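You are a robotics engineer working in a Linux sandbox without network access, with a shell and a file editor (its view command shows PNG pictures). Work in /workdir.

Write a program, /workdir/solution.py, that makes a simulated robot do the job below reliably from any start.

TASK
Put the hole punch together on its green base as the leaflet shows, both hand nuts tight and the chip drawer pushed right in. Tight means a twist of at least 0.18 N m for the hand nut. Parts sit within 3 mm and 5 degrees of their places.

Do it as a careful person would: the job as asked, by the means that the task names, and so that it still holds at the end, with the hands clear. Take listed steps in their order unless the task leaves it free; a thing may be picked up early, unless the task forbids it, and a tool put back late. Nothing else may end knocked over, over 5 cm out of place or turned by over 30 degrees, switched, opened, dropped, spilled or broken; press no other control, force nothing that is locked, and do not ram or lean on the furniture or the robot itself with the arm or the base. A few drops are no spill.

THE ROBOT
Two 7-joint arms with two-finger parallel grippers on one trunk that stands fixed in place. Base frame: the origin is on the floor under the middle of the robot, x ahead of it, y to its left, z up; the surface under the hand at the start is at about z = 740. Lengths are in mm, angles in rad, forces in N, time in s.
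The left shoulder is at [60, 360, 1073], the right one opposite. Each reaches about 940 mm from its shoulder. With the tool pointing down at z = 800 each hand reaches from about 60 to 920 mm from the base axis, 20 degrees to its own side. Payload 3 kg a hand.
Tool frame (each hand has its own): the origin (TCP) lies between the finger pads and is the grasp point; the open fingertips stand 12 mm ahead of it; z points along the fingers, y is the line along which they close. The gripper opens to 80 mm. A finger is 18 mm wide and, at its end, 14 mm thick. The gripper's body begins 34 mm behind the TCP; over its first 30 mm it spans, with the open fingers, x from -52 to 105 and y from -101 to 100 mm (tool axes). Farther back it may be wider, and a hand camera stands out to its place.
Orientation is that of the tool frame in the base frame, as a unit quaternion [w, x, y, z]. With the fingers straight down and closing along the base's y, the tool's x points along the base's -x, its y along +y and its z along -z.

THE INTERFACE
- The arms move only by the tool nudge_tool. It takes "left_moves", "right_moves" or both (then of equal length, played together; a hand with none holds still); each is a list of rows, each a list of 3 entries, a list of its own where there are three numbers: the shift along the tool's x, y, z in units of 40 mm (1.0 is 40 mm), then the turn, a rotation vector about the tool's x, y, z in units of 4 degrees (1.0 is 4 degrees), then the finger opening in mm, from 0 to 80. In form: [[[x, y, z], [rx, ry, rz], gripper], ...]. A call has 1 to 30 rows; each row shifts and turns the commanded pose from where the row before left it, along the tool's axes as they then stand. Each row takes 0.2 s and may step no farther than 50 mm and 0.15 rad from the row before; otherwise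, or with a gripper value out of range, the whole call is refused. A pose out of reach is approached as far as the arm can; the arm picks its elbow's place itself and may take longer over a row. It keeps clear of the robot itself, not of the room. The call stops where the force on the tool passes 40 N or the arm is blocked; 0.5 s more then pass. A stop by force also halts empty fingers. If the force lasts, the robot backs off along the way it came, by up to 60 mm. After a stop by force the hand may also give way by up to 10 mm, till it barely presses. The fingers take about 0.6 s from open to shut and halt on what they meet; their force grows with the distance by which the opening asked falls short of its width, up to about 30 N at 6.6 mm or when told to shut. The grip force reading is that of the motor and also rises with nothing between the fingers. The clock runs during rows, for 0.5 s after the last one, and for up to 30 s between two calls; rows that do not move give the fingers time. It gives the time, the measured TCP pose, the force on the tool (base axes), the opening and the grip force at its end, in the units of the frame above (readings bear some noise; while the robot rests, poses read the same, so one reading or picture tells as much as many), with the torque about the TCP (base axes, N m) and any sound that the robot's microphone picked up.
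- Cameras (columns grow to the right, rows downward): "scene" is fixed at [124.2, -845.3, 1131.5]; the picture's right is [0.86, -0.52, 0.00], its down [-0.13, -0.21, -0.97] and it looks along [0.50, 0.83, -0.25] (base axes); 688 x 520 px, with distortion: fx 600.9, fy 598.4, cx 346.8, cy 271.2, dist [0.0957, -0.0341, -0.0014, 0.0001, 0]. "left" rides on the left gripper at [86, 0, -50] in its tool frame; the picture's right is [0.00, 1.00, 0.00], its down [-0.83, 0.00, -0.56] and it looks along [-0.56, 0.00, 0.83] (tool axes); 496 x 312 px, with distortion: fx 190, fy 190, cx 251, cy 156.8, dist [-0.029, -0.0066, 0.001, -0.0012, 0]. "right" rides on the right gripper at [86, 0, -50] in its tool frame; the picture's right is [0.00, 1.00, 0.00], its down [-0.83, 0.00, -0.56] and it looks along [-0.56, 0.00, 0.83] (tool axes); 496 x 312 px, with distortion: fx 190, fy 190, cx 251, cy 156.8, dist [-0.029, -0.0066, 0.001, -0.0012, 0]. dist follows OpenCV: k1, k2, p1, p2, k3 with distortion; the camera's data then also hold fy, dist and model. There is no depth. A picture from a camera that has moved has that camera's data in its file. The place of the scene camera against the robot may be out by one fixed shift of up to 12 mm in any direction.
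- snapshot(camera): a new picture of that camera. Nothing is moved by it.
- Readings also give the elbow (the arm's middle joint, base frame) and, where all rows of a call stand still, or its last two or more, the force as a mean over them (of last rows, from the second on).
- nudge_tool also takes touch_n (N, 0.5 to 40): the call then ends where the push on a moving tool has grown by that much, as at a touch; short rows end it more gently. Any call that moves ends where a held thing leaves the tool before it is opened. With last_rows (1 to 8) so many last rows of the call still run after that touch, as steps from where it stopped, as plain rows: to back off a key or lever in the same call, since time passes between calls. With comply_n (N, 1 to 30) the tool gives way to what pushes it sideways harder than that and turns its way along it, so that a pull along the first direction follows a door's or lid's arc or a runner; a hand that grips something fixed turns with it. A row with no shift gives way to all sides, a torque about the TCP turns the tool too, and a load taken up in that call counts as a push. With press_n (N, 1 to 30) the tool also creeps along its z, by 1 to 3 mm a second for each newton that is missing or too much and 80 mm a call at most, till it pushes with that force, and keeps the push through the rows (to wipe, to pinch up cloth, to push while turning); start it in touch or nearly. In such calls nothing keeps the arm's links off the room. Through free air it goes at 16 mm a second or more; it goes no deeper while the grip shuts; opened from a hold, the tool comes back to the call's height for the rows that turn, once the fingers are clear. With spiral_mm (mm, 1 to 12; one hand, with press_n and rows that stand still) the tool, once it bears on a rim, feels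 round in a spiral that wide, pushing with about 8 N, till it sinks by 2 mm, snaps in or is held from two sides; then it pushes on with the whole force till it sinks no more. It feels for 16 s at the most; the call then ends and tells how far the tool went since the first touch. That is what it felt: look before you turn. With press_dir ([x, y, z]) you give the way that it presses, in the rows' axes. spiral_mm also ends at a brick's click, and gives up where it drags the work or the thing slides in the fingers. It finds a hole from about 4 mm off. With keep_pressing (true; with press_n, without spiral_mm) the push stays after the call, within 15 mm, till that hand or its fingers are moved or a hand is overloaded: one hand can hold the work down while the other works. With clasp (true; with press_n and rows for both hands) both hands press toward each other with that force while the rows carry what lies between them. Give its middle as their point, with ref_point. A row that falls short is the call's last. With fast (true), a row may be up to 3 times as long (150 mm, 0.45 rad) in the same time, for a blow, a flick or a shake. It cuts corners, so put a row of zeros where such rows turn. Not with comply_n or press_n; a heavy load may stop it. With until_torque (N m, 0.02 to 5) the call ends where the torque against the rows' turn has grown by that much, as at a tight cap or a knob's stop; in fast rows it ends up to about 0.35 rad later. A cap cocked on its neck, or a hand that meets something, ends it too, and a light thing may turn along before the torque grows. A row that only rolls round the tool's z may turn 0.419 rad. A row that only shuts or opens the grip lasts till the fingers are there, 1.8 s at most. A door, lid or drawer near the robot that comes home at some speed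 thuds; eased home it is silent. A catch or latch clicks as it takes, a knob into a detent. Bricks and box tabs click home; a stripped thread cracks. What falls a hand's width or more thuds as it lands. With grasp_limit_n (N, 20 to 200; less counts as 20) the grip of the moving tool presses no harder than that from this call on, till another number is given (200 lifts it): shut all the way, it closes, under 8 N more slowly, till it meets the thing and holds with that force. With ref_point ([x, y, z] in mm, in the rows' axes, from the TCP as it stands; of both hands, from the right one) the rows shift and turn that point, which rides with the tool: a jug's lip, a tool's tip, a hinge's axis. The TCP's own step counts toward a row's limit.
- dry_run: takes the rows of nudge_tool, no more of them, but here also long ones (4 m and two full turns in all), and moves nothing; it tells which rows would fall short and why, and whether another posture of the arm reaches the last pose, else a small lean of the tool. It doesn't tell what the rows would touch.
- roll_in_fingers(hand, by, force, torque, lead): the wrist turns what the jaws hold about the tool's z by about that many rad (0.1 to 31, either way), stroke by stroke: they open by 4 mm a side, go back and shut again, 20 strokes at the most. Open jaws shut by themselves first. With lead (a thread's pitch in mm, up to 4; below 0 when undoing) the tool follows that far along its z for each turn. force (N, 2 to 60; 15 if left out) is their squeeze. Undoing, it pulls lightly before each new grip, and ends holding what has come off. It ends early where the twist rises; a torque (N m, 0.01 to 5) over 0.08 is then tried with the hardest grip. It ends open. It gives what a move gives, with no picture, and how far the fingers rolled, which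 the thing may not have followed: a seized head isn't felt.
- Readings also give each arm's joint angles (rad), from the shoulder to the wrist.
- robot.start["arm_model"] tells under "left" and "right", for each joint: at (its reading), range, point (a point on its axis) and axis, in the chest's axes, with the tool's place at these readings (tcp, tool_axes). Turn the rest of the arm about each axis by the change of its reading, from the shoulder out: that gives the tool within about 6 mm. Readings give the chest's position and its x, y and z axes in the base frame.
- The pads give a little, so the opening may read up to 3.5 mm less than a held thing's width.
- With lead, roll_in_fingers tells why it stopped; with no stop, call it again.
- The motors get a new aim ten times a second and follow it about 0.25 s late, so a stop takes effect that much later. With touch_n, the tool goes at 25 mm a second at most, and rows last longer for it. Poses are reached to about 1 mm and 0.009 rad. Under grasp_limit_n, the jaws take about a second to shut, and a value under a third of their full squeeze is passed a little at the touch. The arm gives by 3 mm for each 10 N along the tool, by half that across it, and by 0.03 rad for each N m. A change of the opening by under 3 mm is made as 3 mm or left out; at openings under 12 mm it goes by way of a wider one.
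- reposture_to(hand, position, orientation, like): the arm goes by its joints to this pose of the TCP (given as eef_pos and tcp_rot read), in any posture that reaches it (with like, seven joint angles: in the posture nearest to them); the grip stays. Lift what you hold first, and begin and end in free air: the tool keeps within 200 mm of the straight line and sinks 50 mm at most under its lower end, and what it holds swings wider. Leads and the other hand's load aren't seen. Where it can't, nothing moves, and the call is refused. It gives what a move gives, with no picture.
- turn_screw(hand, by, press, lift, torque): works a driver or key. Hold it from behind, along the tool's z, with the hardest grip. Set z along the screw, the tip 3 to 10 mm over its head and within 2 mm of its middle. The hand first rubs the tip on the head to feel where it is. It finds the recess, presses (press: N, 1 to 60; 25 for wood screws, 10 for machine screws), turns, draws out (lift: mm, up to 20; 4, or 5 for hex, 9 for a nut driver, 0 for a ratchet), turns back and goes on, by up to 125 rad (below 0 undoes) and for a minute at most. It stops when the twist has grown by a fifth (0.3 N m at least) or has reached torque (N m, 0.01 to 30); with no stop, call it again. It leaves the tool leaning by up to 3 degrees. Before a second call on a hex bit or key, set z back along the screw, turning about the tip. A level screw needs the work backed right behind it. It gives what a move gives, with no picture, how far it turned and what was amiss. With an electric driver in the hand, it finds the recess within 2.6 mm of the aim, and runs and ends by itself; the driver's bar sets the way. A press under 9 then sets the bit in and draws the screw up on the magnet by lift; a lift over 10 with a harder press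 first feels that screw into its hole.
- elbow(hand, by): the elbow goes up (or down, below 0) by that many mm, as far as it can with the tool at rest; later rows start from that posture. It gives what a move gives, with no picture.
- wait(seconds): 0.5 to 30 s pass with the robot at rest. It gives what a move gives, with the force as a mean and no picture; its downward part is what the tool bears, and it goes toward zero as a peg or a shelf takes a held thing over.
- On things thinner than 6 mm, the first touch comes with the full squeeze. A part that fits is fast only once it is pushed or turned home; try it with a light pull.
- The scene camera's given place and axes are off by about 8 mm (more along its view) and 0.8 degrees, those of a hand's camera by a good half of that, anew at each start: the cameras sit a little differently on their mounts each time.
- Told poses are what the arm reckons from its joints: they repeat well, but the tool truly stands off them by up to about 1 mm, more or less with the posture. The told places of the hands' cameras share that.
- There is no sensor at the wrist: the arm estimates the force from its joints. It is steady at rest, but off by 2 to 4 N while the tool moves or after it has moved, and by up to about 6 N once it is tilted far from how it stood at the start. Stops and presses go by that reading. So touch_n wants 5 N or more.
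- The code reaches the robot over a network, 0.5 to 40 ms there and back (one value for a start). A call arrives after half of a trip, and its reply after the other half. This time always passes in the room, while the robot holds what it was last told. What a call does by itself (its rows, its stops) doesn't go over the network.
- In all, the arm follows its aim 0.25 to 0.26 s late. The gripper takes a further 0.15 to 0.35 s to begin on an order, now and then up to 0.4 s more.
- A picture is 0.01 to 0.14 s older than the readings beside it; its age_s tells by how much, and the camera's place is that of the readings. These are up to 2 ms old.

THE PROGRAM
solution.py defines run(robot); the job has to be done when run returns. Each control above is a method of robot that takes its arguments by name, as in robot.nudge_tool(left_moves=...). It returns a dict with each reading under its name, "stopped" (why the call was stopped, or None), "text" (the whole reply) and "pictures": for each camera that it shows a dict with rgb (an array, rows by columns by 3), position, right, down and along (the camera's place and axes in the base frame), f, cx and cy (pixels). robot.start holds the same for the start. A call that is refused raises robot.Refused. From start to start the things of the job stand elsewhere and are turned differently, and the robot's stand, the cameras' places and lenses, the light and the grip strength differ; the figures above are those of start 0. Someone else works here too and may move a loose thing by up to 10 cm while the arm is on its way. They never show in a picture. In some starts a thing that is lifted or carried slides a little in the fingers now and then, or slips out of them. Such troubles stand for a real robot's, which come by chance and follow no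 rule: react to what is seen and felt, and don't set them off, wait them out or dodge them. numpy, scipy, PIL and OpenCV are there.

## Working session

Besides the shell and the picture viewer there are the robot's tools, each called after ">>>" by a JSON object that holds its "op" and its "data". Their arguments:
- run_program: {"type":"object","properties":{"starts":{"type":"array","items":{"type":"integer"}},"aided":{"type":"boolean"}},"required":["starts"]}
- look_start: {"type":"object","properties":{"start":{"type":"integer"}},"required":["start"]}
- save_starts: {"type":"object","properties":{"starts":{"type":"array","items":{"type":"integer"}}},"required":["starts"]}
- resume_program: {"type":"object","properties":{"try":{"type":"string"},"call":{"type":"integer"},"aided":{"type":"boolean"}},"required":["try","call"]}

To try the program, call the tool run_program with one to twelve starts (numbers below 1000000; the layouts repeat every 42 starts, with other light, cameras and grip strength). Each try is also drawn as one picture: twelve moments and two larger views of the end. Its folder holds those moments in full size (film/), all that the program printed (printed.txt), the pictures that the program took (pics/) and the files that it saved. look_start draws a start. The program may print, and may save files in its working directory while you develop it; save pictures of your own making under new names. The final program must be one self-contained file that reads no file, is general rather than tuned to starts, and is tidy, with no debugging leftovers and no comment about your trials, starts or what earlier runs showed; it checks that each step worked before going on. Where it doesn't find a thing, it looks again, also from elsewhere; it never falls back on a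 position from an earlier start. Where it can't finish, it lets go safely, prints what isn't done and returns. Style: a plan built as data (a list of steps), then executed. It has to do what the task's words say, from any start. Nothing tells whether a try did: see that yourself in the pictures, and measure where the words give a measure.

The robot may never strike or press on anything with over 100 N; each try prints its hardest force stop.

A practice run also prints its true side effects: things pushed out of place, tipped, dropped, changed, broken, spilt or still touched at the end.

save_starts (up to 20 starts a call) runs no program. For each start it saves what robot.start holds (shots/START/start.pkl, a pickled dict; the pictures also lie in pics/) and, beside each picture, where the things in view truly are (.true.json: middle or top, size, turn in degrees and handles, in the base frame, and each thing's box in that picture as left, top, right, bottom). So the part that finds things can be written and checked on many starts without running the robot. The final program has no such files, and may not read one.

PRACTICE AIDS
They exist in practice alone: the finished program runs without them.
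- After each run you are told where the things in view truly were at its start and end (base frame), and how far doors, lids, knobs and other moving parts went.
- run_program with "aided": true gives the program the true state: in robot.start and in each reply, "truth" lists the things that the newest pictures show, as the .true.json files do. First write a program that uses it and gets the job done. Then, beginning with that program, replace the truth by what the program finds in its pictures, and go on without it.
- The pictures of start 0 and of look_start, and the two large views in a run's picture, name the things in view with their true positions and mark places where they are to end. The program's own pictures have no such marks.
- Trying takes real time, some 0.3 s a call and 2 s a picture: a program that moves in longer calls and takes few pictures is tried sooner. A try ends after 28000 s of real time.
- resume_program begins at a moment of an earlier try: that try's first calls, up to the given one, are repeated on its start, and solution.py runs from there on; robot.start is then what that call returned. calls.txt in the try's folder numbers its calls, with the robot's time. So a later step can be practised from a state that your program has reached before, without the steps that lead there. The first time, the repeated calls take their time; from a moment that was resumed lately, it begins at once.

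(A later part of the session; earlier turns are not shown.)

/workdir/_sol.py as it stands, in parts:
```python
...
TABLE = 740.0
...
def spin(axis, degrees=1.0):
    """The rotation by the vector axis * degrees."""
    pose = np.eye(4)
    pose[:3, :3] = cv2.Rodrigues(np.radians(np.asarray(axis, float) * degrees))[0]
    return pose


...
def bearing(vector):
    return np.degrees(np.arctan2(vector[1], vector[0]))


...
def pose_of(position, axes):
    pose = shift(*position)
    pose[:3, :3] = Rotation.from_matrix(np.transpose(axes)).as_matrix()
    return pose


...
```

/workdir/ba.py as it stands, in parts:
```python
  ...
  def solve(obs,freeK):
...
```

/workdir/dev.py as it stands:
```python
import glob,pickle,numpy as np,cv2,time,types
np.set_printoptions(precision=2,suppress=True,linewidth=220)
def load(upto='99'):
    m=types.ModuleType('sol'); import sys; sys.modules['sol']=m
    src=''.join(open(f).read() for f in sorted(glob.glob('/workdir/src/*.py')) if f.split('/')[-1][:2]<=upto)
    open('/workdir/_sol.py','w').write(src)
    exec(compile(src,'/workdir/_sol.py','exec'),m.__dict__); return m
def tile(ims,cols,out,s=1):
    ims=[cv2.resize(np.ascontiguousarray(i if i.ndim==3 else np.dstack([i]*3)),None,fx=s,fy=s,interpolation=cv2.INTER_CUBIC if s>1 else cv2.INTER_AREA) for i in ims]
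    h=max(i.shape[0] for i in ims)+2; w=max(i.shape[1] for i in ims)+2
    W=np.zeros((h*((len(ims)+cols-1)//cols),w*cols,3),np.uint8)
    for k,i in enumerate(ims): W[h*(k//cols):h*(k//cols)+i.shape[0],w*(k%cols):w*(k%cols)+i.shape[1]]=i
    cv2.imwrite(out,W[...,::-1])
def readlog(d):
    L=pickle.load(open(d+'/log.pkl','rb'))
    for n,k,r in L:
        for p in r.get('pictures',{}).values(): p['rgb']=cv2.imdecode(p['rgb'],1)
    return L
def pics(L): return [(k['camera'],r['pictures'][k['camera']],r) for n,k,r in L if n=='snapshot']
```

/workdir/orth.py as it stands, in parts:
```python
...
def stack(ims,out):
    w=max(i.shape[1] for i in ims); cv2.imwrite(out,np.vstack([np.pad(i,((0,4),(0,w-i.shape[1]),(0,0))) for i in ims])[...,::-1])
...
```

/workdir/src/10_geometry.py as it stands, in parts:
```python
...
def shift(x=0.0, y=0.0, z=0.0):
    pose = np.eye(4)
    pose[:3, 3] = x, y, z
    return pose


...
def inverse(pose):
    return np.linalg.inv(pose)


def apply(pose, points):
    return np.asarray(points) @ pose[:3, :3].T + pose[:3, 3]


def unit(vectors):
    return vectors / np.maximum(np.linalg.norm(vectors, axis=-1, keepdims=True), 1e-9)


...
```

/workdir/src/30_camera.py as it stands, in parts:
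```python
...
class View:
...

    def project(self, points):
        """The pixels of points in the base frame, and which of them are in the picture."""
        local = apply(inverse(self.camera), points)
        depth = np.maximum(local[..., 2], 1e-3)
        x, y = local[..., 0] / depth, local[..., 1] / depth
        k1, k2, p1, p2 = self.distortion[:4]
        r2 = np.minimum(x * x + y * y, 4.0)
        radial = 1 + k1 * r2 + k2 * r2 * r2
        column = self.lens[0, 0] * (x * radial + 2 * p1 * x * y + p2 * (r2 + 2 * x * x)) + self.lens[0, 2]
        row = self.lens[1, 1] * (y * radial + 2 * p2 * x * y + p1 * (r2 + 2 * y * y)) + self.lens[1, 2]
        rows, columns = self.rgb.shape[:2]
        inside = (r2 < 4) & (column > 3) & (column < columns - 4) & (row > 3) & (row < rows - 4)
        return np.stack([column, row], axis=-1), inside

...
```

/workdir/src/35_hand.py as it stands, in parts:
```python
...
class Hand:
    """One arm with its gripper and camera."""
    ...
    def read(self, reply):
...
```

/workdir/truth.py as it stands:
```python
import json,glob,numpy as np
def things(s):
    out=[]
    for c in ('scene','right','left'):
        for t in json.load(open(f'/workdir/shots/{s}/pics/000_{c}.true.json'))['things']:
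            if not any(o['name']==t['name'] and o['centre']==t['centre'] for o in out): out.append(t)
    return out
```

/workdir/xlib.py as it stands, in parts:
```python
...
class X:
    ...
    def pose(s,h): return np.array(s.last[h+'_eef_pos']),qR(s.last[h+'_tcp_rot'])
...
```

View /workdir/v/a.png

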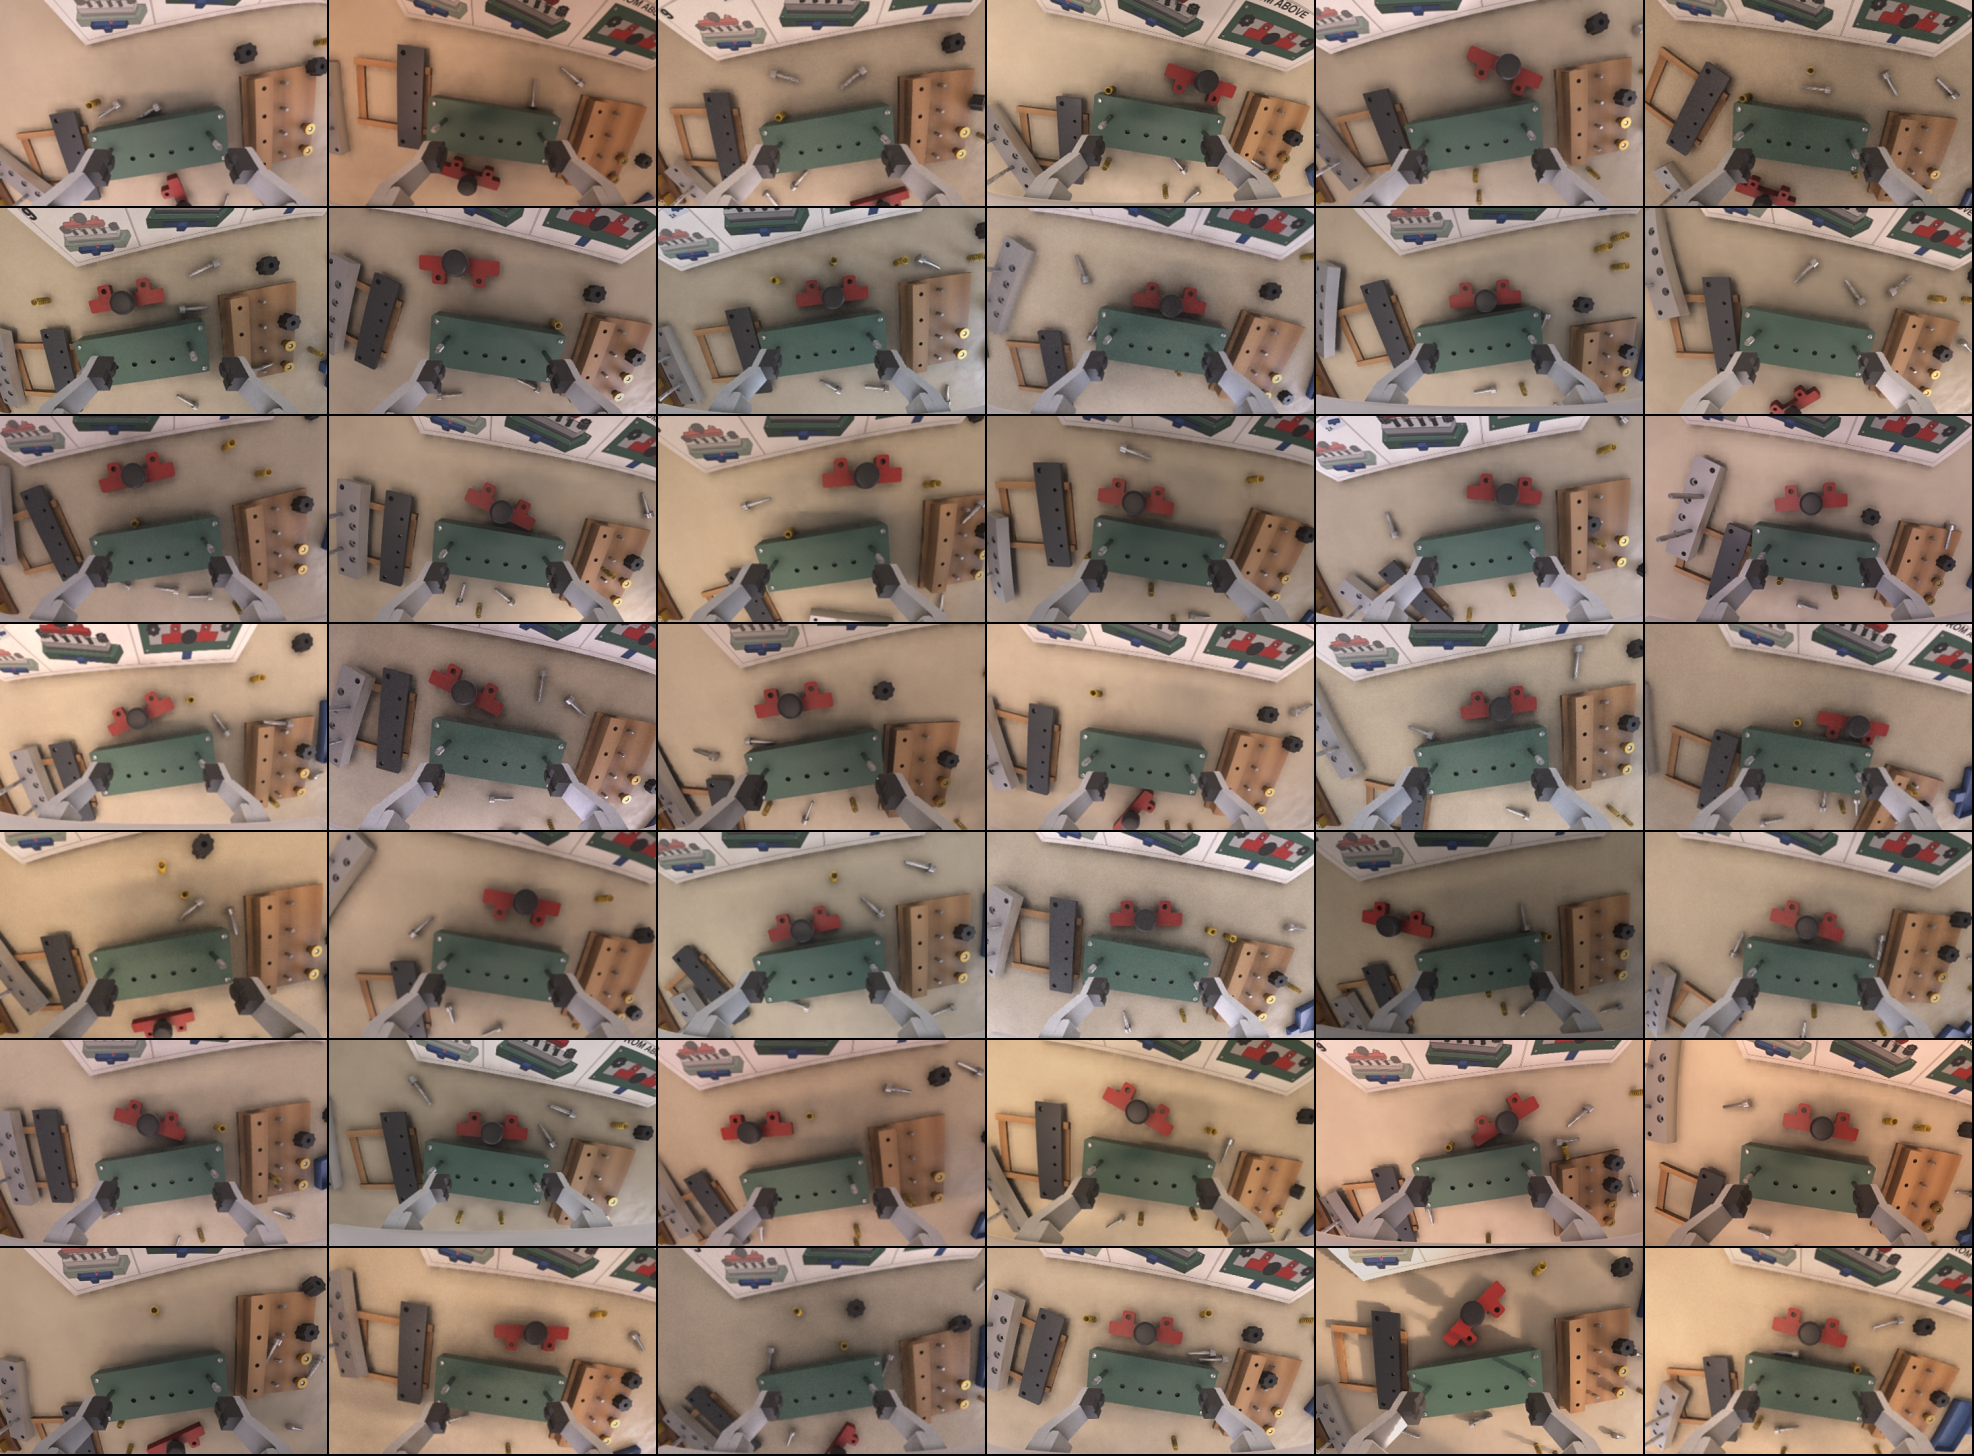

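```bash
cd /workdir && cat > t.py <<'E'
import dev,sys,glob,numpy as np,cv2
# table colour per picture: is there auto exposure / white balance?
for s in (0,1,28,40):
    L=dev.readlog(glob.glob(f'runs/*_start{4200+s}')[0])
    print('layout',s)
    for c,p,r in dev.pics(L)[::2]:
        g=np.log(p['rgb'].astype(np.float32)+4); f=np.dstack([g[...,0]-g[...,1],g[...,2]-g[...,1],g[...,1]]).reshape(-1,3)
        m=np.median(f,0)
        for sg in (.1,.05,.03,.02,.02):
            w=np.exp(-(((f-m)/[sg,sg,sg*8])**2).sum(1)/2); m=w@f/w.sum()
        print(' ',c,np.round(m[:2]*100),np.exp(m[2]).round(),'mean',p['rgb'].mean().round(),'w',w.mean().round(2),end=';')
    print()
from truth import things
for c,p,r in dev.pics(L)[:1]: print(r['truth'][:3])
E
python t.py
```

```text
layout 0
  right [ 17. -12.] 181.0 mean 155.0 w 0.38;  right [ 17. -13.] 177.0 mean 154.0 w 0.2;  right [ 16. -11.] 169.0 mean 154.0 w 0.29;  right [ 16. -12.] 183.0 mean 159.0 w 0.37;  left [ 17. -11.] 146.0 mean 132.0 w 0.45;  left [ 18. -12.] 152.0 mean 134.0 w 0.22;  left [ 18. -12.] 147.0 mean 132.0 w 0.39;  left [ 18. -12.] 148.0 mean 135.0 w 0.32;
layout 1
  right [ 13. -16.] 160.0 mean 133.0 w 0.36;  right [ 13. -15.] 163.0 mean 125.0 w 0.18;  right [ 12. -14.] 145.0 mean 126.0 w 0.29;  right [ 12. -14.] 144.0 mean 121.0 w 0.25;  left [ 26. -23.] 147.0 mean 129.0 w 0.42;  left [ 25. -22.] 150.0 mean 116.0 w 0.21;  left [ 27. -24.] 141.0 mean 126.0 w 0.35;  left [ 26. -24.] 143.0 mean 127.0 w 0.31;
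layout 28
  right [ 12. -15.] 120.0 mean 101.0 w 0.31;  right [ 12. -15.] 117.0 mean 96.0 w 0.25;  right [ 11. -13.] 115.0 mean 100.0 w 0.3;  right [ 11. -13.] 109.0 mean 91.0 w 0.25;  left [ 15. -15.] 141.0 mean 122.0 w 0.4;  left [ 15. -15.] 142.0 mean 119.0 w 0.25;  left [ 16. -15.] 136.0 mean 119.0 w 0.33;  left [ 16. -15.] 145.0 mean 131.0 w 0.24;
layout 40
  right [ 16. -16.] 147.0 mean 144.0 w 0.28;  right [ 18. -18.] 155.0 mean 132.0 w 0.17;  right [ 17. -18.] 187.0 mean 153.0 w 0.23;  right [ 17. -18.] 195.0 mean 160.0 w 0.37;  left [ 20. -16.] 120.0 mean 127.0 w 0.17;  left [ 21. -18.] 158.0 mean 123.0 w 0.13;  left [ 19. -14.] 129.0 mean 124.0 w 0.17;  left [ 20. -15.] 118.0 mean 128.0 w 0.19;
[{'name': 'die plate', 'centre': [737.0, 249.0, 751.0], 'size': [180.0, 44.0, 6.0], 'yaw': -16.0, 'tilt': 0, 'foot_top_z': [748.0, 754.0]}, {'name': 'guide block', 'centre': [630.0, 416.0, 775.0], 'size': [180.0, 44.0, 70.0], 'yaw': -2.0, 'tilt': 0, 'foot_top_z': [740.0, 810.0]}, {'name': 'brass spacer', 'centre': [614.0, -161.0, 758.0], 'size': [20.0, 20.0, 5.0], 'yaw': -90.0, 'tilt': 0, 'foot_top_z': [756.0, 761.0]}]
```

```bash
cd /workdir && cat > t2.py <<'E'
import dev,sys,glob,cv2,numpy as np
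ims=[]
for s,k in ((0,1),(0,12),(40,0),(40,4)):
    L=dev.readlog(glob.glob(f'runs/*_start{4200+s}')[0])
    ims.append(dev.pics(L)[k][1]['rgb'])
dev.tile(ims,2,'v/a.png',2)
E
python t2.py
```

```text
(no output)
```

View /workdir/v/a.png

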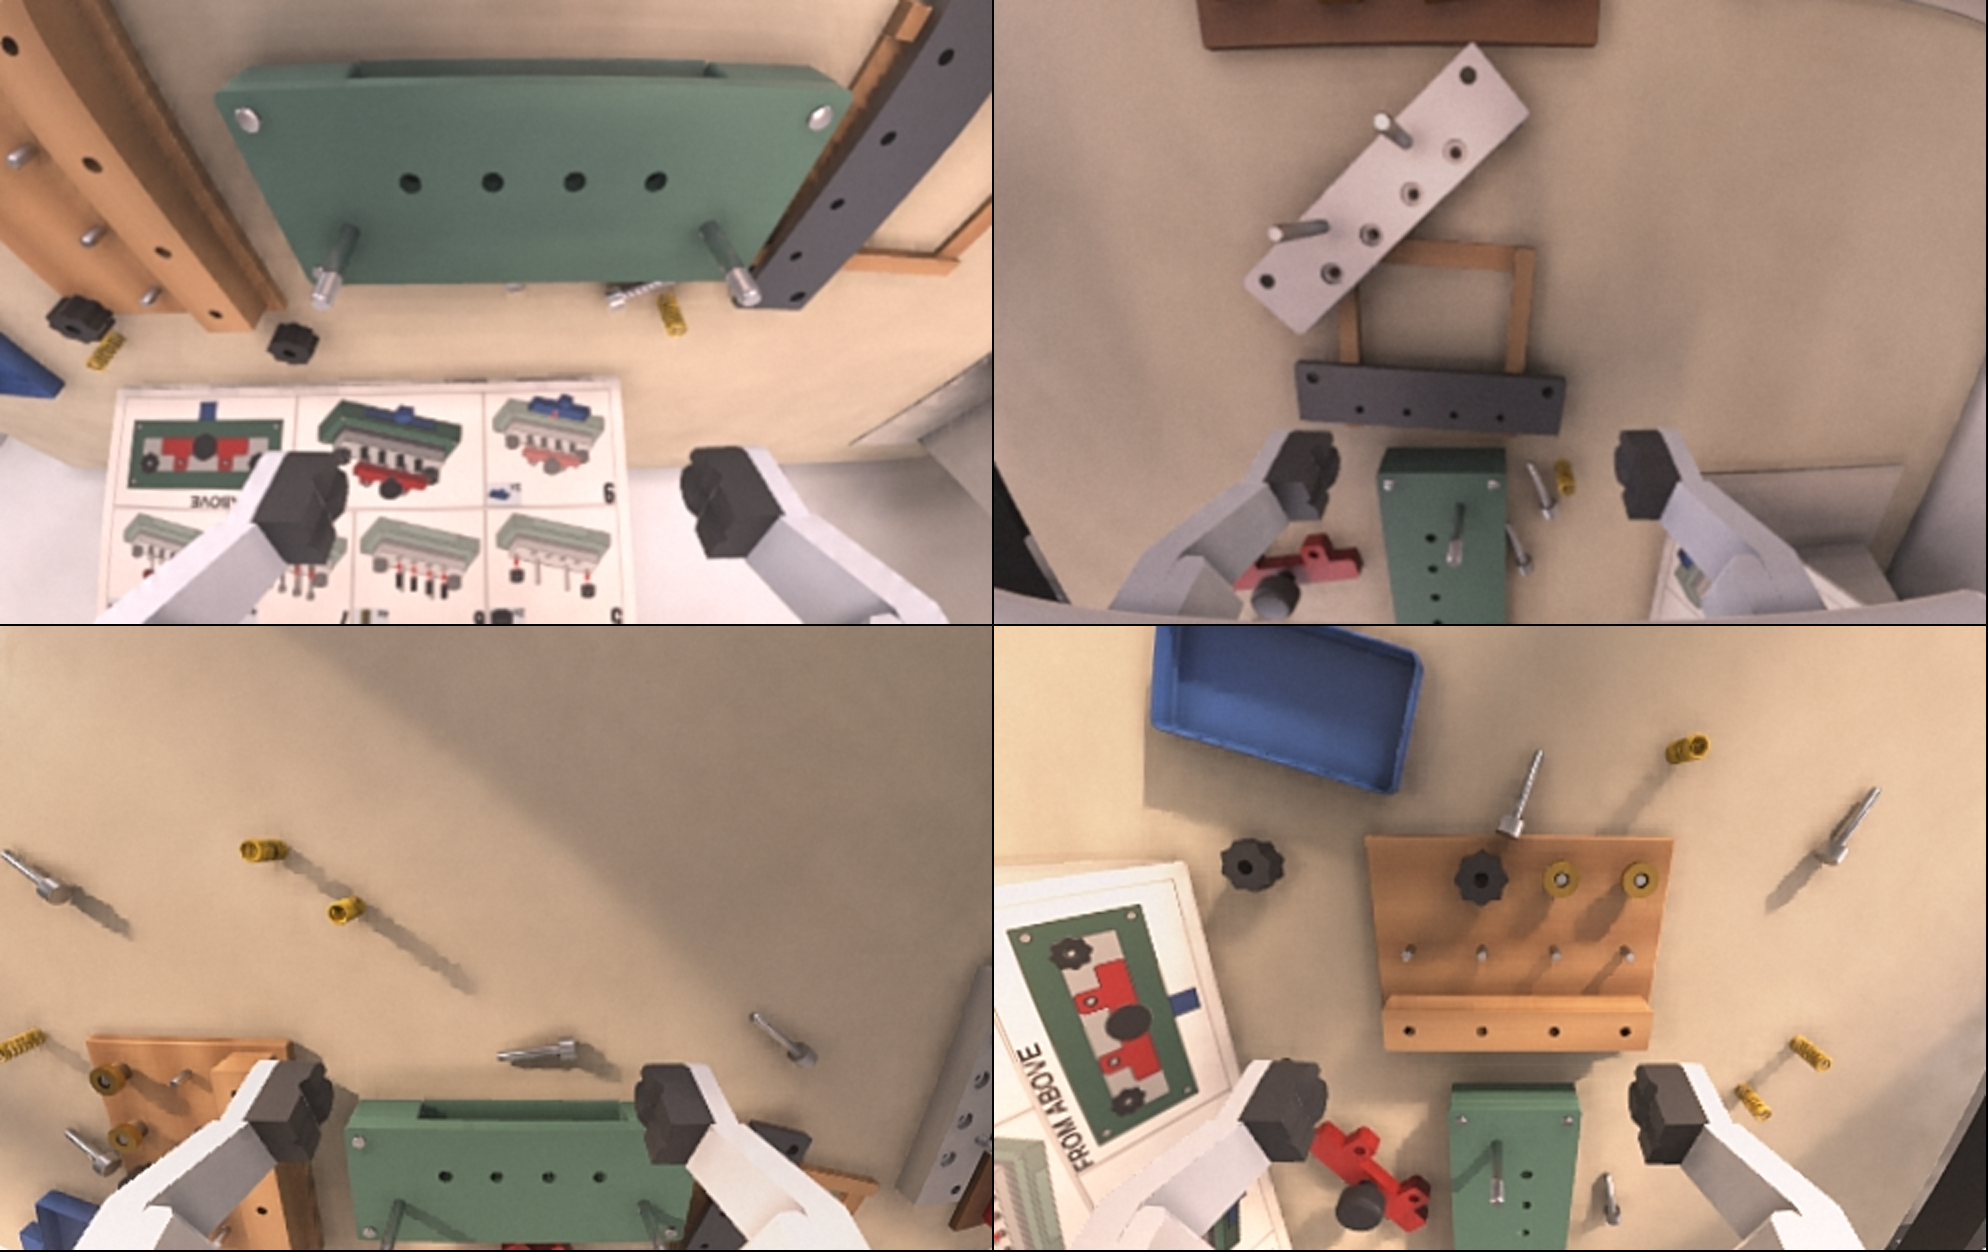

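```bash
cd /workdir && cat > src/15_solids.py <<'E'


# ---------------------------------------------------------------- shapes

@dataclass
class Solid:
    """A box or an upright cylinder in the frame of its part. A hole has only its top rim seen."""
    pose: np.ndarray
    half: np.ndarray
    round: bool
    colour: str

    def edges(self, pitch):
        """Rows of: a point on an edge, the edge's direction and the normals of its two faces."""
        sides = 24 if self.round else 4
        turns = (np.arange(sides + 1) + 0.5) * 2 * np.pi / sides
        ring = np.c_[np.cos(turns), np.sin(turns), 0 * turns]
        corners = (ring * 1.005 if self.round else np.sign(ring)) * self.half
        normals = unit(np.cross(np.diff(corners, axis=0), Z))
        top, rows = Z * self.half, []
        for i, normal in enumerate(normals):
            for a, b, other in ((corners[i] + top, corners[i + 1] + top, Z),
                                (corners[i] - top, corners[i + 1] - top, -Z),
                                (corners[i] - top, corners[i] + top, normals[i - 1])):
                count = max(1, int(np.linalg.norm(b - a) / pitch))
                rows += [(a + (b - a) * (k + 1) / (count + 1), unit(b - a), normal, other) for k in range(count)]
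        rows = np.array(rows) @ self.pose[:3, :3].T
        rows[:, 0] += self.pose[:3, 3]
        return rows

    def filling(self, pitch):
        """Points that fill the solid up to its faces."""
        grid = np.stack(np.meshgrid(*[np.linspace(-1, 1, 2 + int(2 * h / pitch)) for h in self.half]), -1).reshape(-1, 3)
        if self.round:
            grid[:, :2] *= np.abs(grid[:, :2]).max(axis=1, keepdims=True) / np.hypot(*grid[:, :2].T)[:, None].clip(1e-9)
        return apply(self.pose, grid * self.half)


def box(x, y, z, colour=""):
    return Solid(shift(*np.mean([x, y, z], axis=1)), np.ptp([x, y, z], axis=1) / 2, False, colour)


def rod(x, y, diameter, z, colour=""):
    return Solid(shift(x, y, np.mean(z)), np.array([diameter, diameter, np.ptp(z)]) / 2, True, colour)


class Solids:
    """Solids put in their places, for questions about many points at once."""

    def __init__(self, groups):
        pairs = [(pose, solid) for pose, solids in groups for solid in solids]
        self.frames = inverse(np.reshape([pose @ solid.pose for pose, solid in pairs], (-1, 4, 4)))
        self.half = np.reshape([solid.half for _, solid in pairs], (-1, 1, 3))
        self.round = np.array([solid.round for _, solid in pairs], bool)

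    def local(self, points):
        return points @ self.frames[:, :3, :3].transpose(0, 2, 1) + self.frames[:, None, :3, 3]

    def crossed(self, starts, ends):
        """For each line from a start to its end: whether it passes through a solid."""
        origin = self.local(starts) / self.half
        way = self.local(np.atleast_2d(ends)) / self.half - origin + 1e-9
        first, second = (-1 - origin) / way, (1 - origin) / way
        near, far = np.minimum(first, second).max(axis=2), np.maximum(first, second).min(axis=2)
        origin, way = origin[self.round, :, :2], way[self.round, :, :2]
        a, b, c = (way * way).sum(2), (way * origin).sum(2), (origin * origin).sum(2) - 1
        root = np.sqrt(np.maximum(b * b - a * c, 0))
        near[self.round] = np.maximum(near[self.round], (-b - root) / a)
        far[self.round] = np.minimum(far[self.round], (-b + root) / a)
        return ((near < far) & (far > 0) & (near < 1)).any(axis=0)

    def gaps(self, points):
        """The distance of each point from the nearest solid, below 0 inside it."""
        local = np.abs(self.local(points))
        local[self.round, :, 0] = np.hypot(local[self.round, :, 0], local[self.round, :, 1])
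        local[self.round, :, 1] = 0
        beyond = local - self.half
        gaps = np.linalg.norm(np.maximum(beyond, 0), axis=2) + np.minimum(beyond.max(axis=2), 0)
        return gaps.min(axis=0, initial=1e3)


class Kind:
    """The shape of one sort of thing."""

    def __init__(self, name, solids, holes=(), pitch=4.0):
        self.name, self.solids, self.holes = name, solids, holes
        self.colour = solids[0].colour
        self.points = np.concatenate([solid.filling(pitch) for solid in solids])
        self.middle = (self.points.min(axis=0) + self.points.max(axis=0)) / 2
        self.radius = np.linalg.norm(self.points - self.middle, axis=1).max()
        rims = [hole.edges(pitch) for hole in holes]
        rims = [rim[rim[:, 3, 2] > 0.5] * [[1], [1], [-1], [1]] for rim in rims]
        edges = [solid.edges(pitch) for solid in solids] + rims
        self.edges = np.concatenate(edges)
        self.edge_colours = np.repeat([solid.colour for solid in (*solids, *holes)], [len(e) for e in edges])
        self.rim = np.arange(len(self.edges)) >= len(self.edges) - sum(map(len, rims))


@dataclass(eq=False)
class Thing:
    kind: Kind
    pose: np.ndarray
    support: float = 0.0

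    @property
    def middle(self):
        return apply(self.pose, self.kind.middle)


def solids_of(things):
    return Solids([(thing.pose, thing.kind.solids) for thing in things])


ROW = [(x, -10) for x in (-48, -16, 16, 48)]
STUDS = [(-78, 12), (78, 12)]
POSTS = [(-32, 12), (32, 12)]

BASE = Kind("base", [box((-107, 107), (-44.5, 44.5), (0, 28), "green"),
                     *[rod(x, y, 8, (28, 70), "steel") for x, y in STUDS]],
            [rod(x, y, 8, (20, 28), "green") for x, y in ROW], pitch=5)
DIE = Kind("die plate", [box((-90, 90), (-22, 22), (0, 6), "slate")],
           [*[rod(x, y, 6.4, (0, 6), "slate") for x, y in ROW], *[rod(x, y, 8.6, (0, 6), "slate") for x, y in STUDS]])
SPACER = Kind("spacer", [rod(0, 0, 20, (0, 5), "brass")], [rod(0, 0, 8.6, (0, 5), "brass")], pitch=2.5)
GUIDE = Kind("guide block", [box((-90, 90), (-22, 22), (0, 18), "steel"),
                             *[rod(x, y, 8, (18, 70), "steel") for x, y in POSTS]],
             [*[rod(x, y, 12.8, (14, 18), "steel") for x, y in ROW],
              *[rod(x, y, 8.6, (0, 18), "steel") for x, y in STUDS]])
NUT = Kind("hand nut", [rod(0, 0, 28, (0, 16), "black")], [rod(0, 0, 8, (0, 16), "black")], pitch=3)
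SPRING = Kind("spring", [rod(0, 0, 11.6, (0, 26), "yellow")], pitch=2.5)
PIN = Kind("pin", [rod(0, 0, 14, (40, 49), "steel"), rod(0, 0, 6, (0, 40), "steel")], pitch=2.5)
BAR = Kind("press bar", [box((-62, 62), (-11, 11), (0, 12), "red"),
                         *[box((x - 10, x + 10), (11, 31), (0, 12), "red") for x, _ in POSTS],
                         rod(0, 0, 15, (12, 23), "black"), rod(0, 0, 35, (23, 38), "black")],
           [rod(x, 22, 8.6, (0, 12), "red") for x, _ in POSTS])
DRAWER = Kind("chip drawer", [box((-63, 63), (-20, 47), (0, 16), "blue"), box((-12, 12), (-46, -20), (0, 16), "blue")])
BOARD = Kind("board", [box((-88, 88), (-68, 68), (0, 8), "wood"), box((-84, 84), (36, 56), (8, 28), "wood")], pitch=6)
REST = Kind("slat rest", [box((-61, 61), (-68, 68), (0, 8), "wood")], pitch=6)
E
python - <<'E'
import re
s=open('/workdir/src/30_camera.py').read()
old=s[s.index("    def project(self, points):"):s.index("        depth = np.maximum")]
s=s.replace(old,'''    def project(self, points, camera=None):
        """The pixels of points in the base frame, and which of them are in the picture."""
        local = apply(inverse(self.camera if camera is None else camera), points)
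''')
open('/workdir/src/30_camera.py','w').write(s)
E
cat > t2.py <<'E'
import dev,sys,glob,cv2,numpy as np
ims=[]
for s,k in ((0,1),(0,8),(40,4),(3,9)):
    L=dev.readlog(glob.glob(f'runs/*_start{4200+s}')[0])
    ims.append(dev.pics(L)[k][1]['rgb'][170:,:260])
dev.tile(ims,2,'v/a.png',3)
E
python t2.py; cat ba2.py | head -60; python -c "
import pickle;d=pickle.load(open('/workdir/ba1.pkl','rb'));print(type(d), d if len(str(d))<1500 else str(d)[:1500])"
```

```text
from ba import *
E,K,P=pickle.load(open('ba0.pkl','rb'))
o=[(22,j,np.array(u)/1.35) for j,u in ((0,(74,207)),(1,(113,207)),(2,(154,207)),(3,(196,207)),(5,(263,170)),(12,(333,144)),(15,(327,266)))]
s=least_squares(lambda e:np.r_[(proj(L[22],e,K,P[[a[1] for a in o]])[0]-[a[2] for a in o]).ravel(),e[:3]*.1,e[3:]*100],np.zeros(6)); e=s.x
for it in range(3):
    obs=[]
    for i in (22,23,24,25):
        uv,z,rr=proj(L[i],e,K,P[:16])
        for j in (0,1,2,3,4,5,6,12,13,14,15):
            b=blob(L[i],uv[j],3.3*190/z[j],1 if 4<=j<8 else -1)
            if b is not None and np.linalg.norm(b-uv[j])<5: obs.append((i,j,b))
    s=least_squares(lambda e:np.concatenate([proj(L[i],e,K,P[j])[0][0]-b for i,j,b in obs]),e,loss='soft_l1',f_scale=.3); e=s.x
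    print(len(obs),e*[1,1,1,57.3,57.3,57.3],s.fun.std())
E['left']=e; pickle.dump((E,K,P),open('ba1.pkl','wb'))
<class 'tuple'> ({'right': array([2.72537133e+00, 3.68383476e+00, 9.43239754e+00, 3.34190601e-03,
       1.68300622e-03, 3.64125244e-03]), 'left': array([-1.74207163e+00,  3.53271242e+00, -4.21670463e+00, -6.56236451e-03,
        1.57546496e-03,  3.61353414e-03])}, array([ 1.900e+02,  1.900e+02,  2.510e+02,  1.568e+02, -2.900e-02,
       -6.600e-03,  1.000e-03, -1.200e-03]), array([[ 6.70282483e+02,  5.18537911e+01,  7.67357691e+02],
       [ 6.70355779e+02,  8.38786861e+01,  7.67299809e+02],
       [ 6.70430439e+02,  1.15788968e+02,  7.67219802e+02],
       [ 6.70593696e+02,  1.47967542e+02,  7.66892333e+02],
       [ 6.43606985e+02,  1.14156782e+00,  7.68049032e+02],
       [ 6.43733176e+02,  1.97643272e+02,  7.68466086e+02],
       [ 7.16072842e+02,  9.56882595e-01,  7.68391501e+02],
       [ 7.14470053e+02,  1.95623264e+02,  7.71237096e+02],
       [ 6.14263948e+02, -6.88856263e+01,  7.67104964e+02],
       [ 6.58229979e+02, -6.89022850e+01,  7.67195904e+02],
       [ 7.02059202e+02, -6.90318520e+01,  7.67312564e+02],
       [ 7.46039026e+02, -6.90679263e+01,  7.67459420e+02],
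       [ 6.25345436e+02,  2.48904963e+02,  7.52916778e+02],
       [ 6.57263239e+02,  2.46529446e+02,  7.53073113e+02],
       [ 6.89181583e+02,  2.44253912e+02,  7.53177972e+02],
       [ 7.21319187e+02,  2.42517021e+02,  7.52754787e+02],
       [ 8.04172438e+04,  1.88994632e+05,  1.16891335e+05],
       [ 1.13736128e+04, -3.32078839e+05,  1.80799837e+05]]))
```

View /workdir/v/a.png

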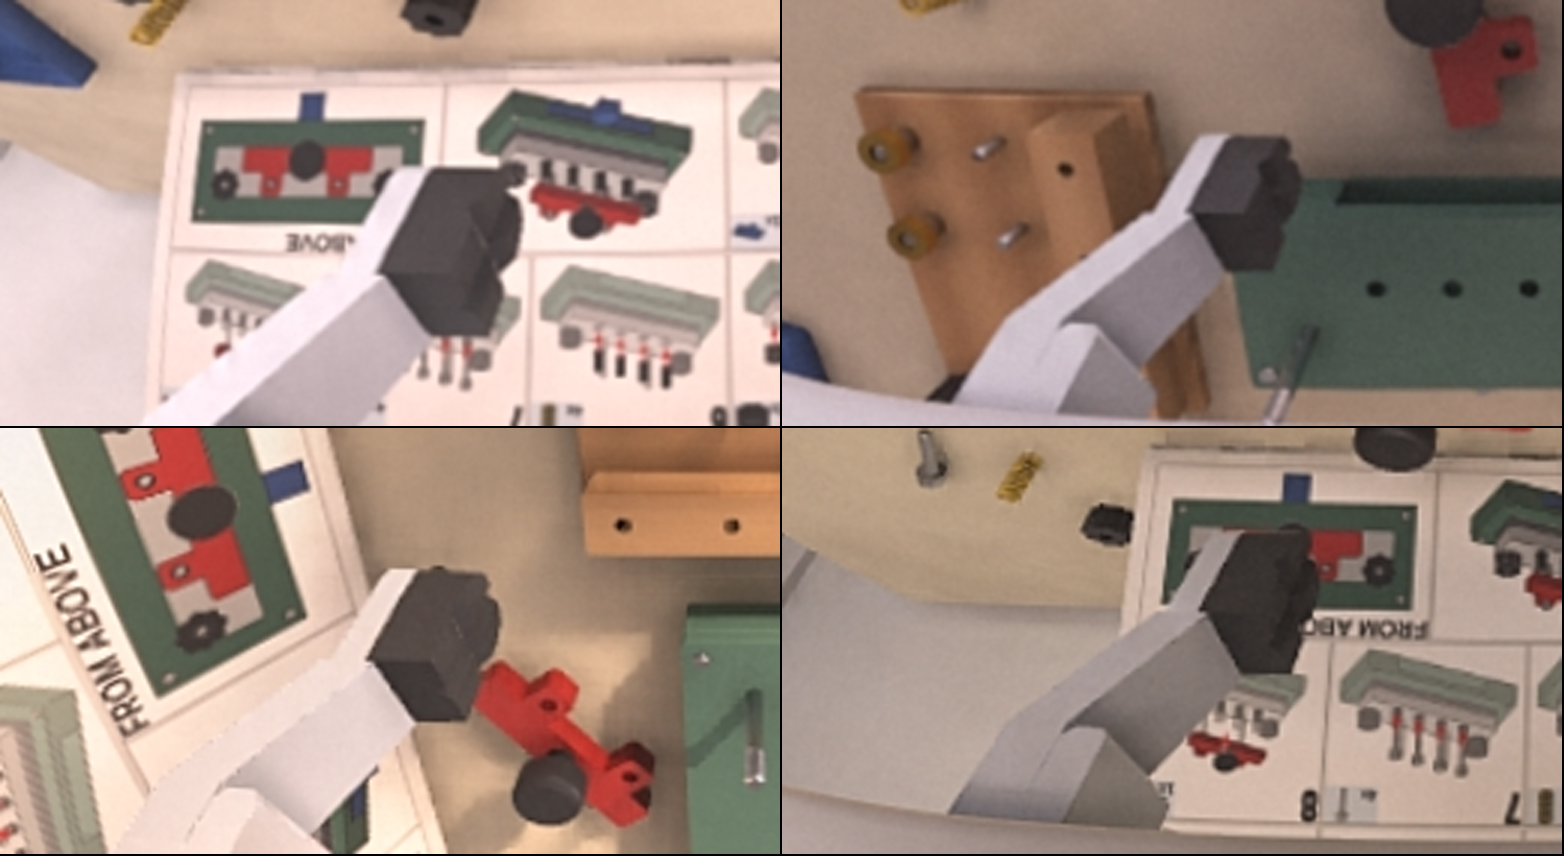

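```bash
cd /workdir && cat > src/30_camera.py <<'E'


# ---------------------------------------------------------------- pictures

CAMERA = pose_of([86, 0, -50], [[0, 1, 0], [-0.8264, 0, -0.5631], [-0.5631, 0, 0.8264]])

# Colours as logarithms of red / green, blue / green and brightness, each against the table's:
# the middle and the spread.
COLOURS = {
    "table": ([0, 0, 0], [0.02, 0.03, 0.25]),
    "green": ([-0.42, 0.0, -0.5], [0.12, 0.1, 0.5]),
}


def tints(rgb):
    logs = np.log(rgb.astype(np.float32) + 6)
    return np.stack([logs[..., 0] - logs[..., 1], logs[..., 2] - logs[..., 1], logs.mean(axis=-1)], axis=-1)


def commonest(values, widths):
    """The densest spot of a cloud of values."""
    middle = np.median(values, axis=0)
    for scale in (5, 3, 2, 1, 1, 1):
        weights = np.exp(-0.5 * (((values - middle) / (scale * np.array(widths))) ** 2).sum(axis=1)) + 1e-12
        middle = weights @ values / weights.sum()
    return middle


def sample(image, pixels):
    """The image's values at pixels given as rows by columns by 2."""
    return cv2.remap(image, pixels.astype(np.float32), None, cv2.INTER_LINEAR, borderMode=cv2.BORDER_REPLICATE)


class View:
    """One picture of a hand camera, with the pose of the tool that took it."""

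    def __init__(self, picture, hand):
        self.hand, self.width = hand, hand.width
        self.rgb = cv2.GaussianBlur(picture["rgb"].astype(np.float32), None, 0.6)
        self.tool = pose_of(picture["position"], [picture[k] for k in ("right", "down", "along")]) @ inverse(CAMERA)
        self.lens = np.array([[picture["f"], 0, picture["cx"]],
                              [0, picture.get("fy", picture["f"]), picture["cy"]], [0, 0, 1]])
        self.distortion = np.array(picture["dist"], float)
        self.maps = {}

    @property
    def camera(self):
        return self.tool @ self.hand.mount

    def pixels(self, local):
        """The pixels of points in the camera's frame."""
        x, y = local[..., 0], local[..., 1]
        depth = np.maximum(local[..., 2], np.hypot(x, y) / 2)
        x, y = x / depth, y / depth
        k1, k2, p1, p2 = self.distortion[:4]
        r2 = x * x + y * y
        radial = 1 + k1 * r2 + k2 * r2 * r2
        distorted = np.stack([x * radial + 2 * p1 * x * y + p2 * (r2 + 2 * x * x),
                              y * radial + 2 * p2 * x * y + p1 * (r2 + 2 * y * y)], axis=-1)
        return distorted * self.lens.diagonal()[:2] + self.lens[:2, 2]

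    def project(self, points):
        return self.pixels(apply(inverse(self.camera), points))

    def rays(self, pixels):
        flat = cv2.undistortPoints(np.reshape(pixels, (-1, 1, 2)).astype(float), self.lens, self.distortion)[:, 0]
        return unit(np.c_[flat, np.ones(len(flat))] @ self.camera[:3, :3].T)

    def at_height(self, pixels, height):
        rays, eye = self.rays(pixels), self.camera[:3, 3]
        return eye + rays * ((height - eye[2]) / np.minimum(rays[:, 2], -1e-3))[:, None]

    def tints(self):
        if "tints" not in self.maps:
            self.maps["tints"] = (tints(self.rgb) - self.hand.table_tint).astype(np.float32)
        return self.maps["tints"]

    def likeness(self, colour):
        """For each pixel, from 0 to 1, how well it goes with a colour."""
        if colour not in self.maps:
            middle, spread = np.array(COLOURS[colour], np.float32)
            self.maps[colour] = 1 / (1 + ((((self.tints() - middle) / spread) ** 2).sum(axis=-1) / 8) ** 3)
        return self.maps[colour]

    def shades(self):
        """Brightness and two colour differences, in which edges are looked for."""
        if "shades" not in self.maps:
            red, blue, light = self.hand.table_tint
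            balanced = self.rgb / np.exp(light + np.array([red, 0, blue]) - (red + blue) / 3)
            self.maps["shades"] = (balanced @ [[0.33, 1.5, 0], [0.33, -1.5, -1.5], [0.33, 0, 1.5]]).astype(np.float32)
        return self.maps["shades"]

    def open_pixels(self):
        """1 where the picture shows the room, 0 at its border and on the gripper."""
        if "open" not in self.maps:
            mask = np.zeros(self.rgb.shape[:2], np.float32)
            mask[2:-2, 2:-2] = 1
            blocks = [[(x, y, -33) for x in (-20, 22) for y in np.linspace(-100, 100, 9)]]
            for side in (-1, 1):
                blocks += [[(x * depth, side * (self.width / 2 + y), z) for x in (-1, 1) for z, depth, *ys in pair for y in ys]
                           for pair in itertools.pairwise(FINGER_SECTIONS)]
            for block in blocks:
                outline = cv2.convexHull(self.pixels(apply(inverse(self.hand.mount), block)).astype(np.float32))
                cv2.fillConvexPoly(mask, np.round(outline).astype(np.int32), 0)
            self.maps["open"] = cv2.erode(mask, np.ones((3, 3)))
        return self.maps["open"]

    def shows(self, pixels):
        return sample(self.open_pixels(), pixels.reshape(len(pixels), -1, 2)).reshape(pixels.shape[:-1]) > 0.5


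# z, half the depth, and from where to where a finger stands out beyond half the opening
FINGER_SECTIONS = [(12.5, 9.5, -0.5, 15.5), (-6, 10, -0.5, 21), (-23, 11.5, 2, 28), (-35, 12, 0, 30)]
E
cat > src/40_fit.py <<'E'


# ---------------------------------------------------------------- fitting shapes to pictures

class Outline:
    """A thing's visible outline in one view, with the edges that the picture has near it."""

    def __init__(self, view, kind, pose, blockers, reach):
        self.view = view
        eye = view.camera[:3, 3]
        points, tangents, first, second = kind.edges.transpose(1, 0, 2)
        toward = unit(apply(inverse(pose), eye) - points)
        facing = [(normals * toward).sum(axis=1) > 0 for normals in (first, second)]
        keep = np.flatnonzero(np.where(kind.rim, facing[1], facing[0] != facing[1]))
        outward = unit(np.cross(tangents, toward))
        outward *= np.sign((outward * (first + second * ~kind.rim[:, None])).sum(axis=1, keepdims=True))
        pixels = view.project(apply(pose, points))
        keep = keep[view.shows(pixels)[keep]]
        lifted = apply(pose, (points + 0.6 * np.where(kind.rim[:, None], second, outward))[keep])
        keep = keep[~(blockers.crossed(lifted, eye) | Solids([(pose, kind.solids)]).crossed(lifted, eye))]
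        self.points, self.anchors, self.kept = points[keep], pixels[keep], keep
        if not len(keep):
            return
        along, across = (view.project(apply(pose, self.points + 0.2 * d[keep])) - self.anchors for d in (tangents, outward))
        along = unit(along)
        self.normals = unit(across - along * (across * along).sum(axis=1, keepdims=True))
        self.find_edges(along, kind.edge_colours[keep], reach)

    def find_edges(self, along, colours, reach):
        """Along each normal: where the picture has edges, and how much each looks like the thing's own."""
        steps = np.arange(-reach - 2, reach + 2.1, 0.5)
        lines = self.anchors[:, None] + steps[:, None] * self.normals[:, None]
        shades = sum(sample(self.view.shades(), lines + side * along[:, None]) for side in (-0.8, 0, 0.8)) / 3
        slope = np.linalg.norm(shades[:, 2:] - shades[:, :-2], axis=2)
        before, peak, after = slope[:, 2:-4], slope[:, 3:-3], slope[:, 4:-2]
        self.offsets = steps[4:-4] + 0.25 * np.clip((before - after) / (before - 2 * peak + after - 1e-9), -1, 1)
        contrast = peak / (shades[:, 4:-4, 0] + 0.3)
        own = np.zeros(lines.shape[:2])
        for colour in set(colours):
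            own[colours == colour] = sample(self.view.likeness(colour), lines[colours == colour])
        inside, outside = np.maximum(own[:, :-8], own[:, 1:-7]), own[:, 8:]
        self.strengths = ((peak > before) & (peak >= after)) * contrast ** 2 / (contrast ** 2 + 0.05 ** 2)
        self.strengths *= (0.1 + 0.9 * inside) * (1 - 0.6 * outside) * self.view.shows(lines[:, 4:-4])

    def shifts(self, in_camera):
        """How far each outline point moves along its normal with the thing at another pose."""
        return ((self.view.pixels(apply(in_camera, self.points)) - self.anchors) * self.normals).sum(axis=1)

    def pull(self, shifts, blur):
        """The way from each outline point to the edges near it, and the trust in it."""
        gaps = self.offsets - shifts[:, None]
        weights = self.strengths * np.exp(-0.5 * (gaps / blur) ** 2)
        sharpened = weights ** 2
        return (sharpened * gaps).sum(axis=1) / (sharpened.sum(axis=1) + 1e-9), weights.max(axis=1)


def nudged(pose, change, about=(0, 0, 0)):
    """The pose shifted by change[:3] and turned by change[3:] about one of its own points."""
    centre = apply(pose, about)
    return shift(*(centre + change[:3])) @ spin(change[3:6]) @ shift(*-centre) @ pose


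def settle(trace, spread, reaches):
    """The values that lay outlines best on their edges, and the share of the outlines that lies on edges.

    trace(values, reach) gives pairs of an outline and a function that tells, for any values,
    the pose of its thing in its camera. The values stay within about their spread.
    """
    spread = np.array(spread, float)
    values, probes = np.zeros(len(spread)), 0.01 * np.eye(len(spread))[spread > 0]
    for reach in reaches:
        traced = [(outline, pose) for outline, pose in trace(values, reach) if len(outline.points)]
        if not traced:
            return values, 0.0
        slopes = np.concatenate([np.transpose([outline.shifts(pose(values + probe)) - outline.shifts(pose(values))
                                               for probe in probes]) for outline, pose in traced]) / 0.01
        for blur in np.geomspace(reach / 2, max(0.6, reach / 6), 5):
            gaps, trust = np.hstack([outline.pull(outline.shifts(pose(values)), blur) for outline, pose in traced])
            weighted, stiffness = slopes.T * trust / blur ** 2, spread[spread > 0] ** -2
            values[spread > 0] += np.linalg.solve(weighted @ slopes + np.diag(stiffness),
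                                                  weighted @ gaps - stiffness * values[spread > 0])
    return values, trust.mean()


def fit(thing, views, others, spread, reaches=(6, 3, 2)):
    """The thing moved to where the views show it."""
    blockers = solids_of(others)

    def pose(values):
        return nudged(thing.pose, values, thing.kind.middle)

    def trace(values, reach):
        return [(Outline(view, thing.kind, pose(values), blockers, reach),
                 lambda v, back=inverse(view.camera): back @ pose(v)) for view in views]

    values, support = settle(trace, spread, reaches)
    return Thing(thing.kind, pose(values), support)
E
cat > vis.py <<'E'
import dev,glob,numpy as np,cv2,pickle,time,sys
from truth import things
S=dev.load()
class R: pass
def survey(s,d=None):
    L=dev.readlog(d or glob.glob(f'runs/*_start{4200+s}')[0]); r=R(); r.start=L[0][2]
    H={k:S.Hand(r,k) for k in S.SIDES}; V=[]
    for c,p,rep in dev.pics(L):
        H[c].read(rep); V.append(S.View(p,H[c]))
    for k,h in H.items():
        h.table_tint=S.commonest(np.concatenate([S.tints(v.rgb[:200:4,::4]).reshape(-1,3) for v in V if v.hand is h]),[.02,.02,.3])
    return H,V,L
def draw(v,things,sc=2,others=(),mask=True,crop=None):
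    im=cv2.resize(np.clip(v.rgb*(170/np.exp(v.hand.table_tint[2])),0,255).astype(np.uint8),None,fx=sc,fy=sc,interpolation=cv2.INTER_CUBIC)
    if mask:
        for c in cv2.findContours(cv2.resize((v.open_pixels()>.5).astype(np.uint8),None,fx=sc,fy=sc,interpolation=0),1,1)[0]: cv2.drawContours(im,[c],0,(0,255,255),1)
    A=[]
    for t in things:
        o=S.Outline(v,t.kind,t.pose,S.solids_of([x for x in [*things,*others] if x is not t]),2)
        if not len(o.points): continue
        g,w=o.pull(np.zeros(len(o.points)),.6); A.append(o.anchors)
        for a,ww in zip(o.anchors,w):
            x,y=np.round((a+.5)*sc-.5).astype(int); im[max(y-(sc>2),0):y+1,max(x-(sc>2),0):x+1]=(0,255,0) if ww>.25 else (255,0,255)
    if crop:
        c=(v.project(things[0].middle)*sc).astype(int); im=cv2.getRectSubPix(im,(crop,crop),(float(c[0]),float(c[1])))
    return im
E
cat > t.py <<'E'
from vis import *
from _sol import *
globals().update({k:v for k,v in S.__dict__.items() if k[0]!='_'})
def base0(V):
    xs=np.arange(400,900,2.);ys=np.arange(-300,400,2.); P=np.stack(np.meshgrid(xs,ys,[TABLE+28]),-1)[:,:,0]
    n=0;g=0
    for v in V:
        px=v.project(P); o=v.shows(px); n=n+o; g=g+o*sample(v.likeness('green'),px)
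    m=(g/(n+.5)>.6).astype(np.uint8); m=cv2.morphologyEx(m,cv2.MORPH_CLOSE,np.ones((7,7)))
    k,lab,st,_=cv2.connectedComponentsWithStats(m); p=P[lab==1+st[1:,4].argmax()][:,:2]
    c,sz,a=cv2.minAreaRect(p.astype(np.float32)); a=a if sz[0]>sz[1] else a+90
    return shift(*c,TABLE)@spin(Z,a%180-180)
def calibrate(base,H,V):
    hs=list(H.values()); m0=[h.mount for h in hs]; none=solids_of([])
    mount=lambda x,i:m0[i]@nudged(np.eye(4),x[6+6*i:12+6*i])
    def trace(x,reach):
        out=[]
        for i,h in enumerate(hs):
            h.mount=mount(x,i)
            for v in V:
                if v.hand is h:
                    v.maps.pop('open',None)
                    out.append((Outline(v,BASE,nudged(base,x[:6]),none,reach),lambda x,i=i,v=v:inverse(v.tool@mount(x,i))@nudged(base,x[:6])))
        return out
    x,sup=settle(trace,[20,20,.5,.1,.1,10]+[5,5,10,.7,.7,.7]*2,(16,10,5,3,2))
    for i,h in enumerate(hs): h.mount=mount(x,i)
    for v in V: v.maps.pop('open',None)
    return Thing(BASE,nudged(base,x[:6]),sup),x
if __name__=='__main__':
  out={}
  for s in range(42):
    H,V,L=survey(s); t=time.time()
    b,x=calibrate(base0(V),H,V)
    out[s]=(b.pose,{k:h.mount for k,h in H.items()})
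    if s<10 or b.support<.55: print(s,b.pose[:3,3],'%.2f sup %.2f'%(bearing(b.pose[:3,0]),b.support),x[6:],'%.1fs'%(time.time()-t))
    if s==0: dev.tile([draw(V[k],[b]) for k in (1,2,8,11)],2,'v/a.png')
  pickle.dump(out,open('cal.pkl','wb'))
E
python t.py
```

```text
Traceback (most recent call last):
  File "/workdir/t.py", line 32, in <module>
    H,V,L=survey(s); t=time.time()
          ~~~~~~^^^
  File "/workdir/vis.py", line 9, in survey
    H[c].read(rep); V.append(S.View(p,H[c]))
    ~~~~~~~~~^^^^^
  File "/workdir/_sol.py", line 439, in read
    w, x, y, z = reply[self.side + "_tcp_rot"]
                 ~~~~~^^^^^^^^^^^^^^^^^^^^^^^^
KeyError: 'right_tcp_rot'
```

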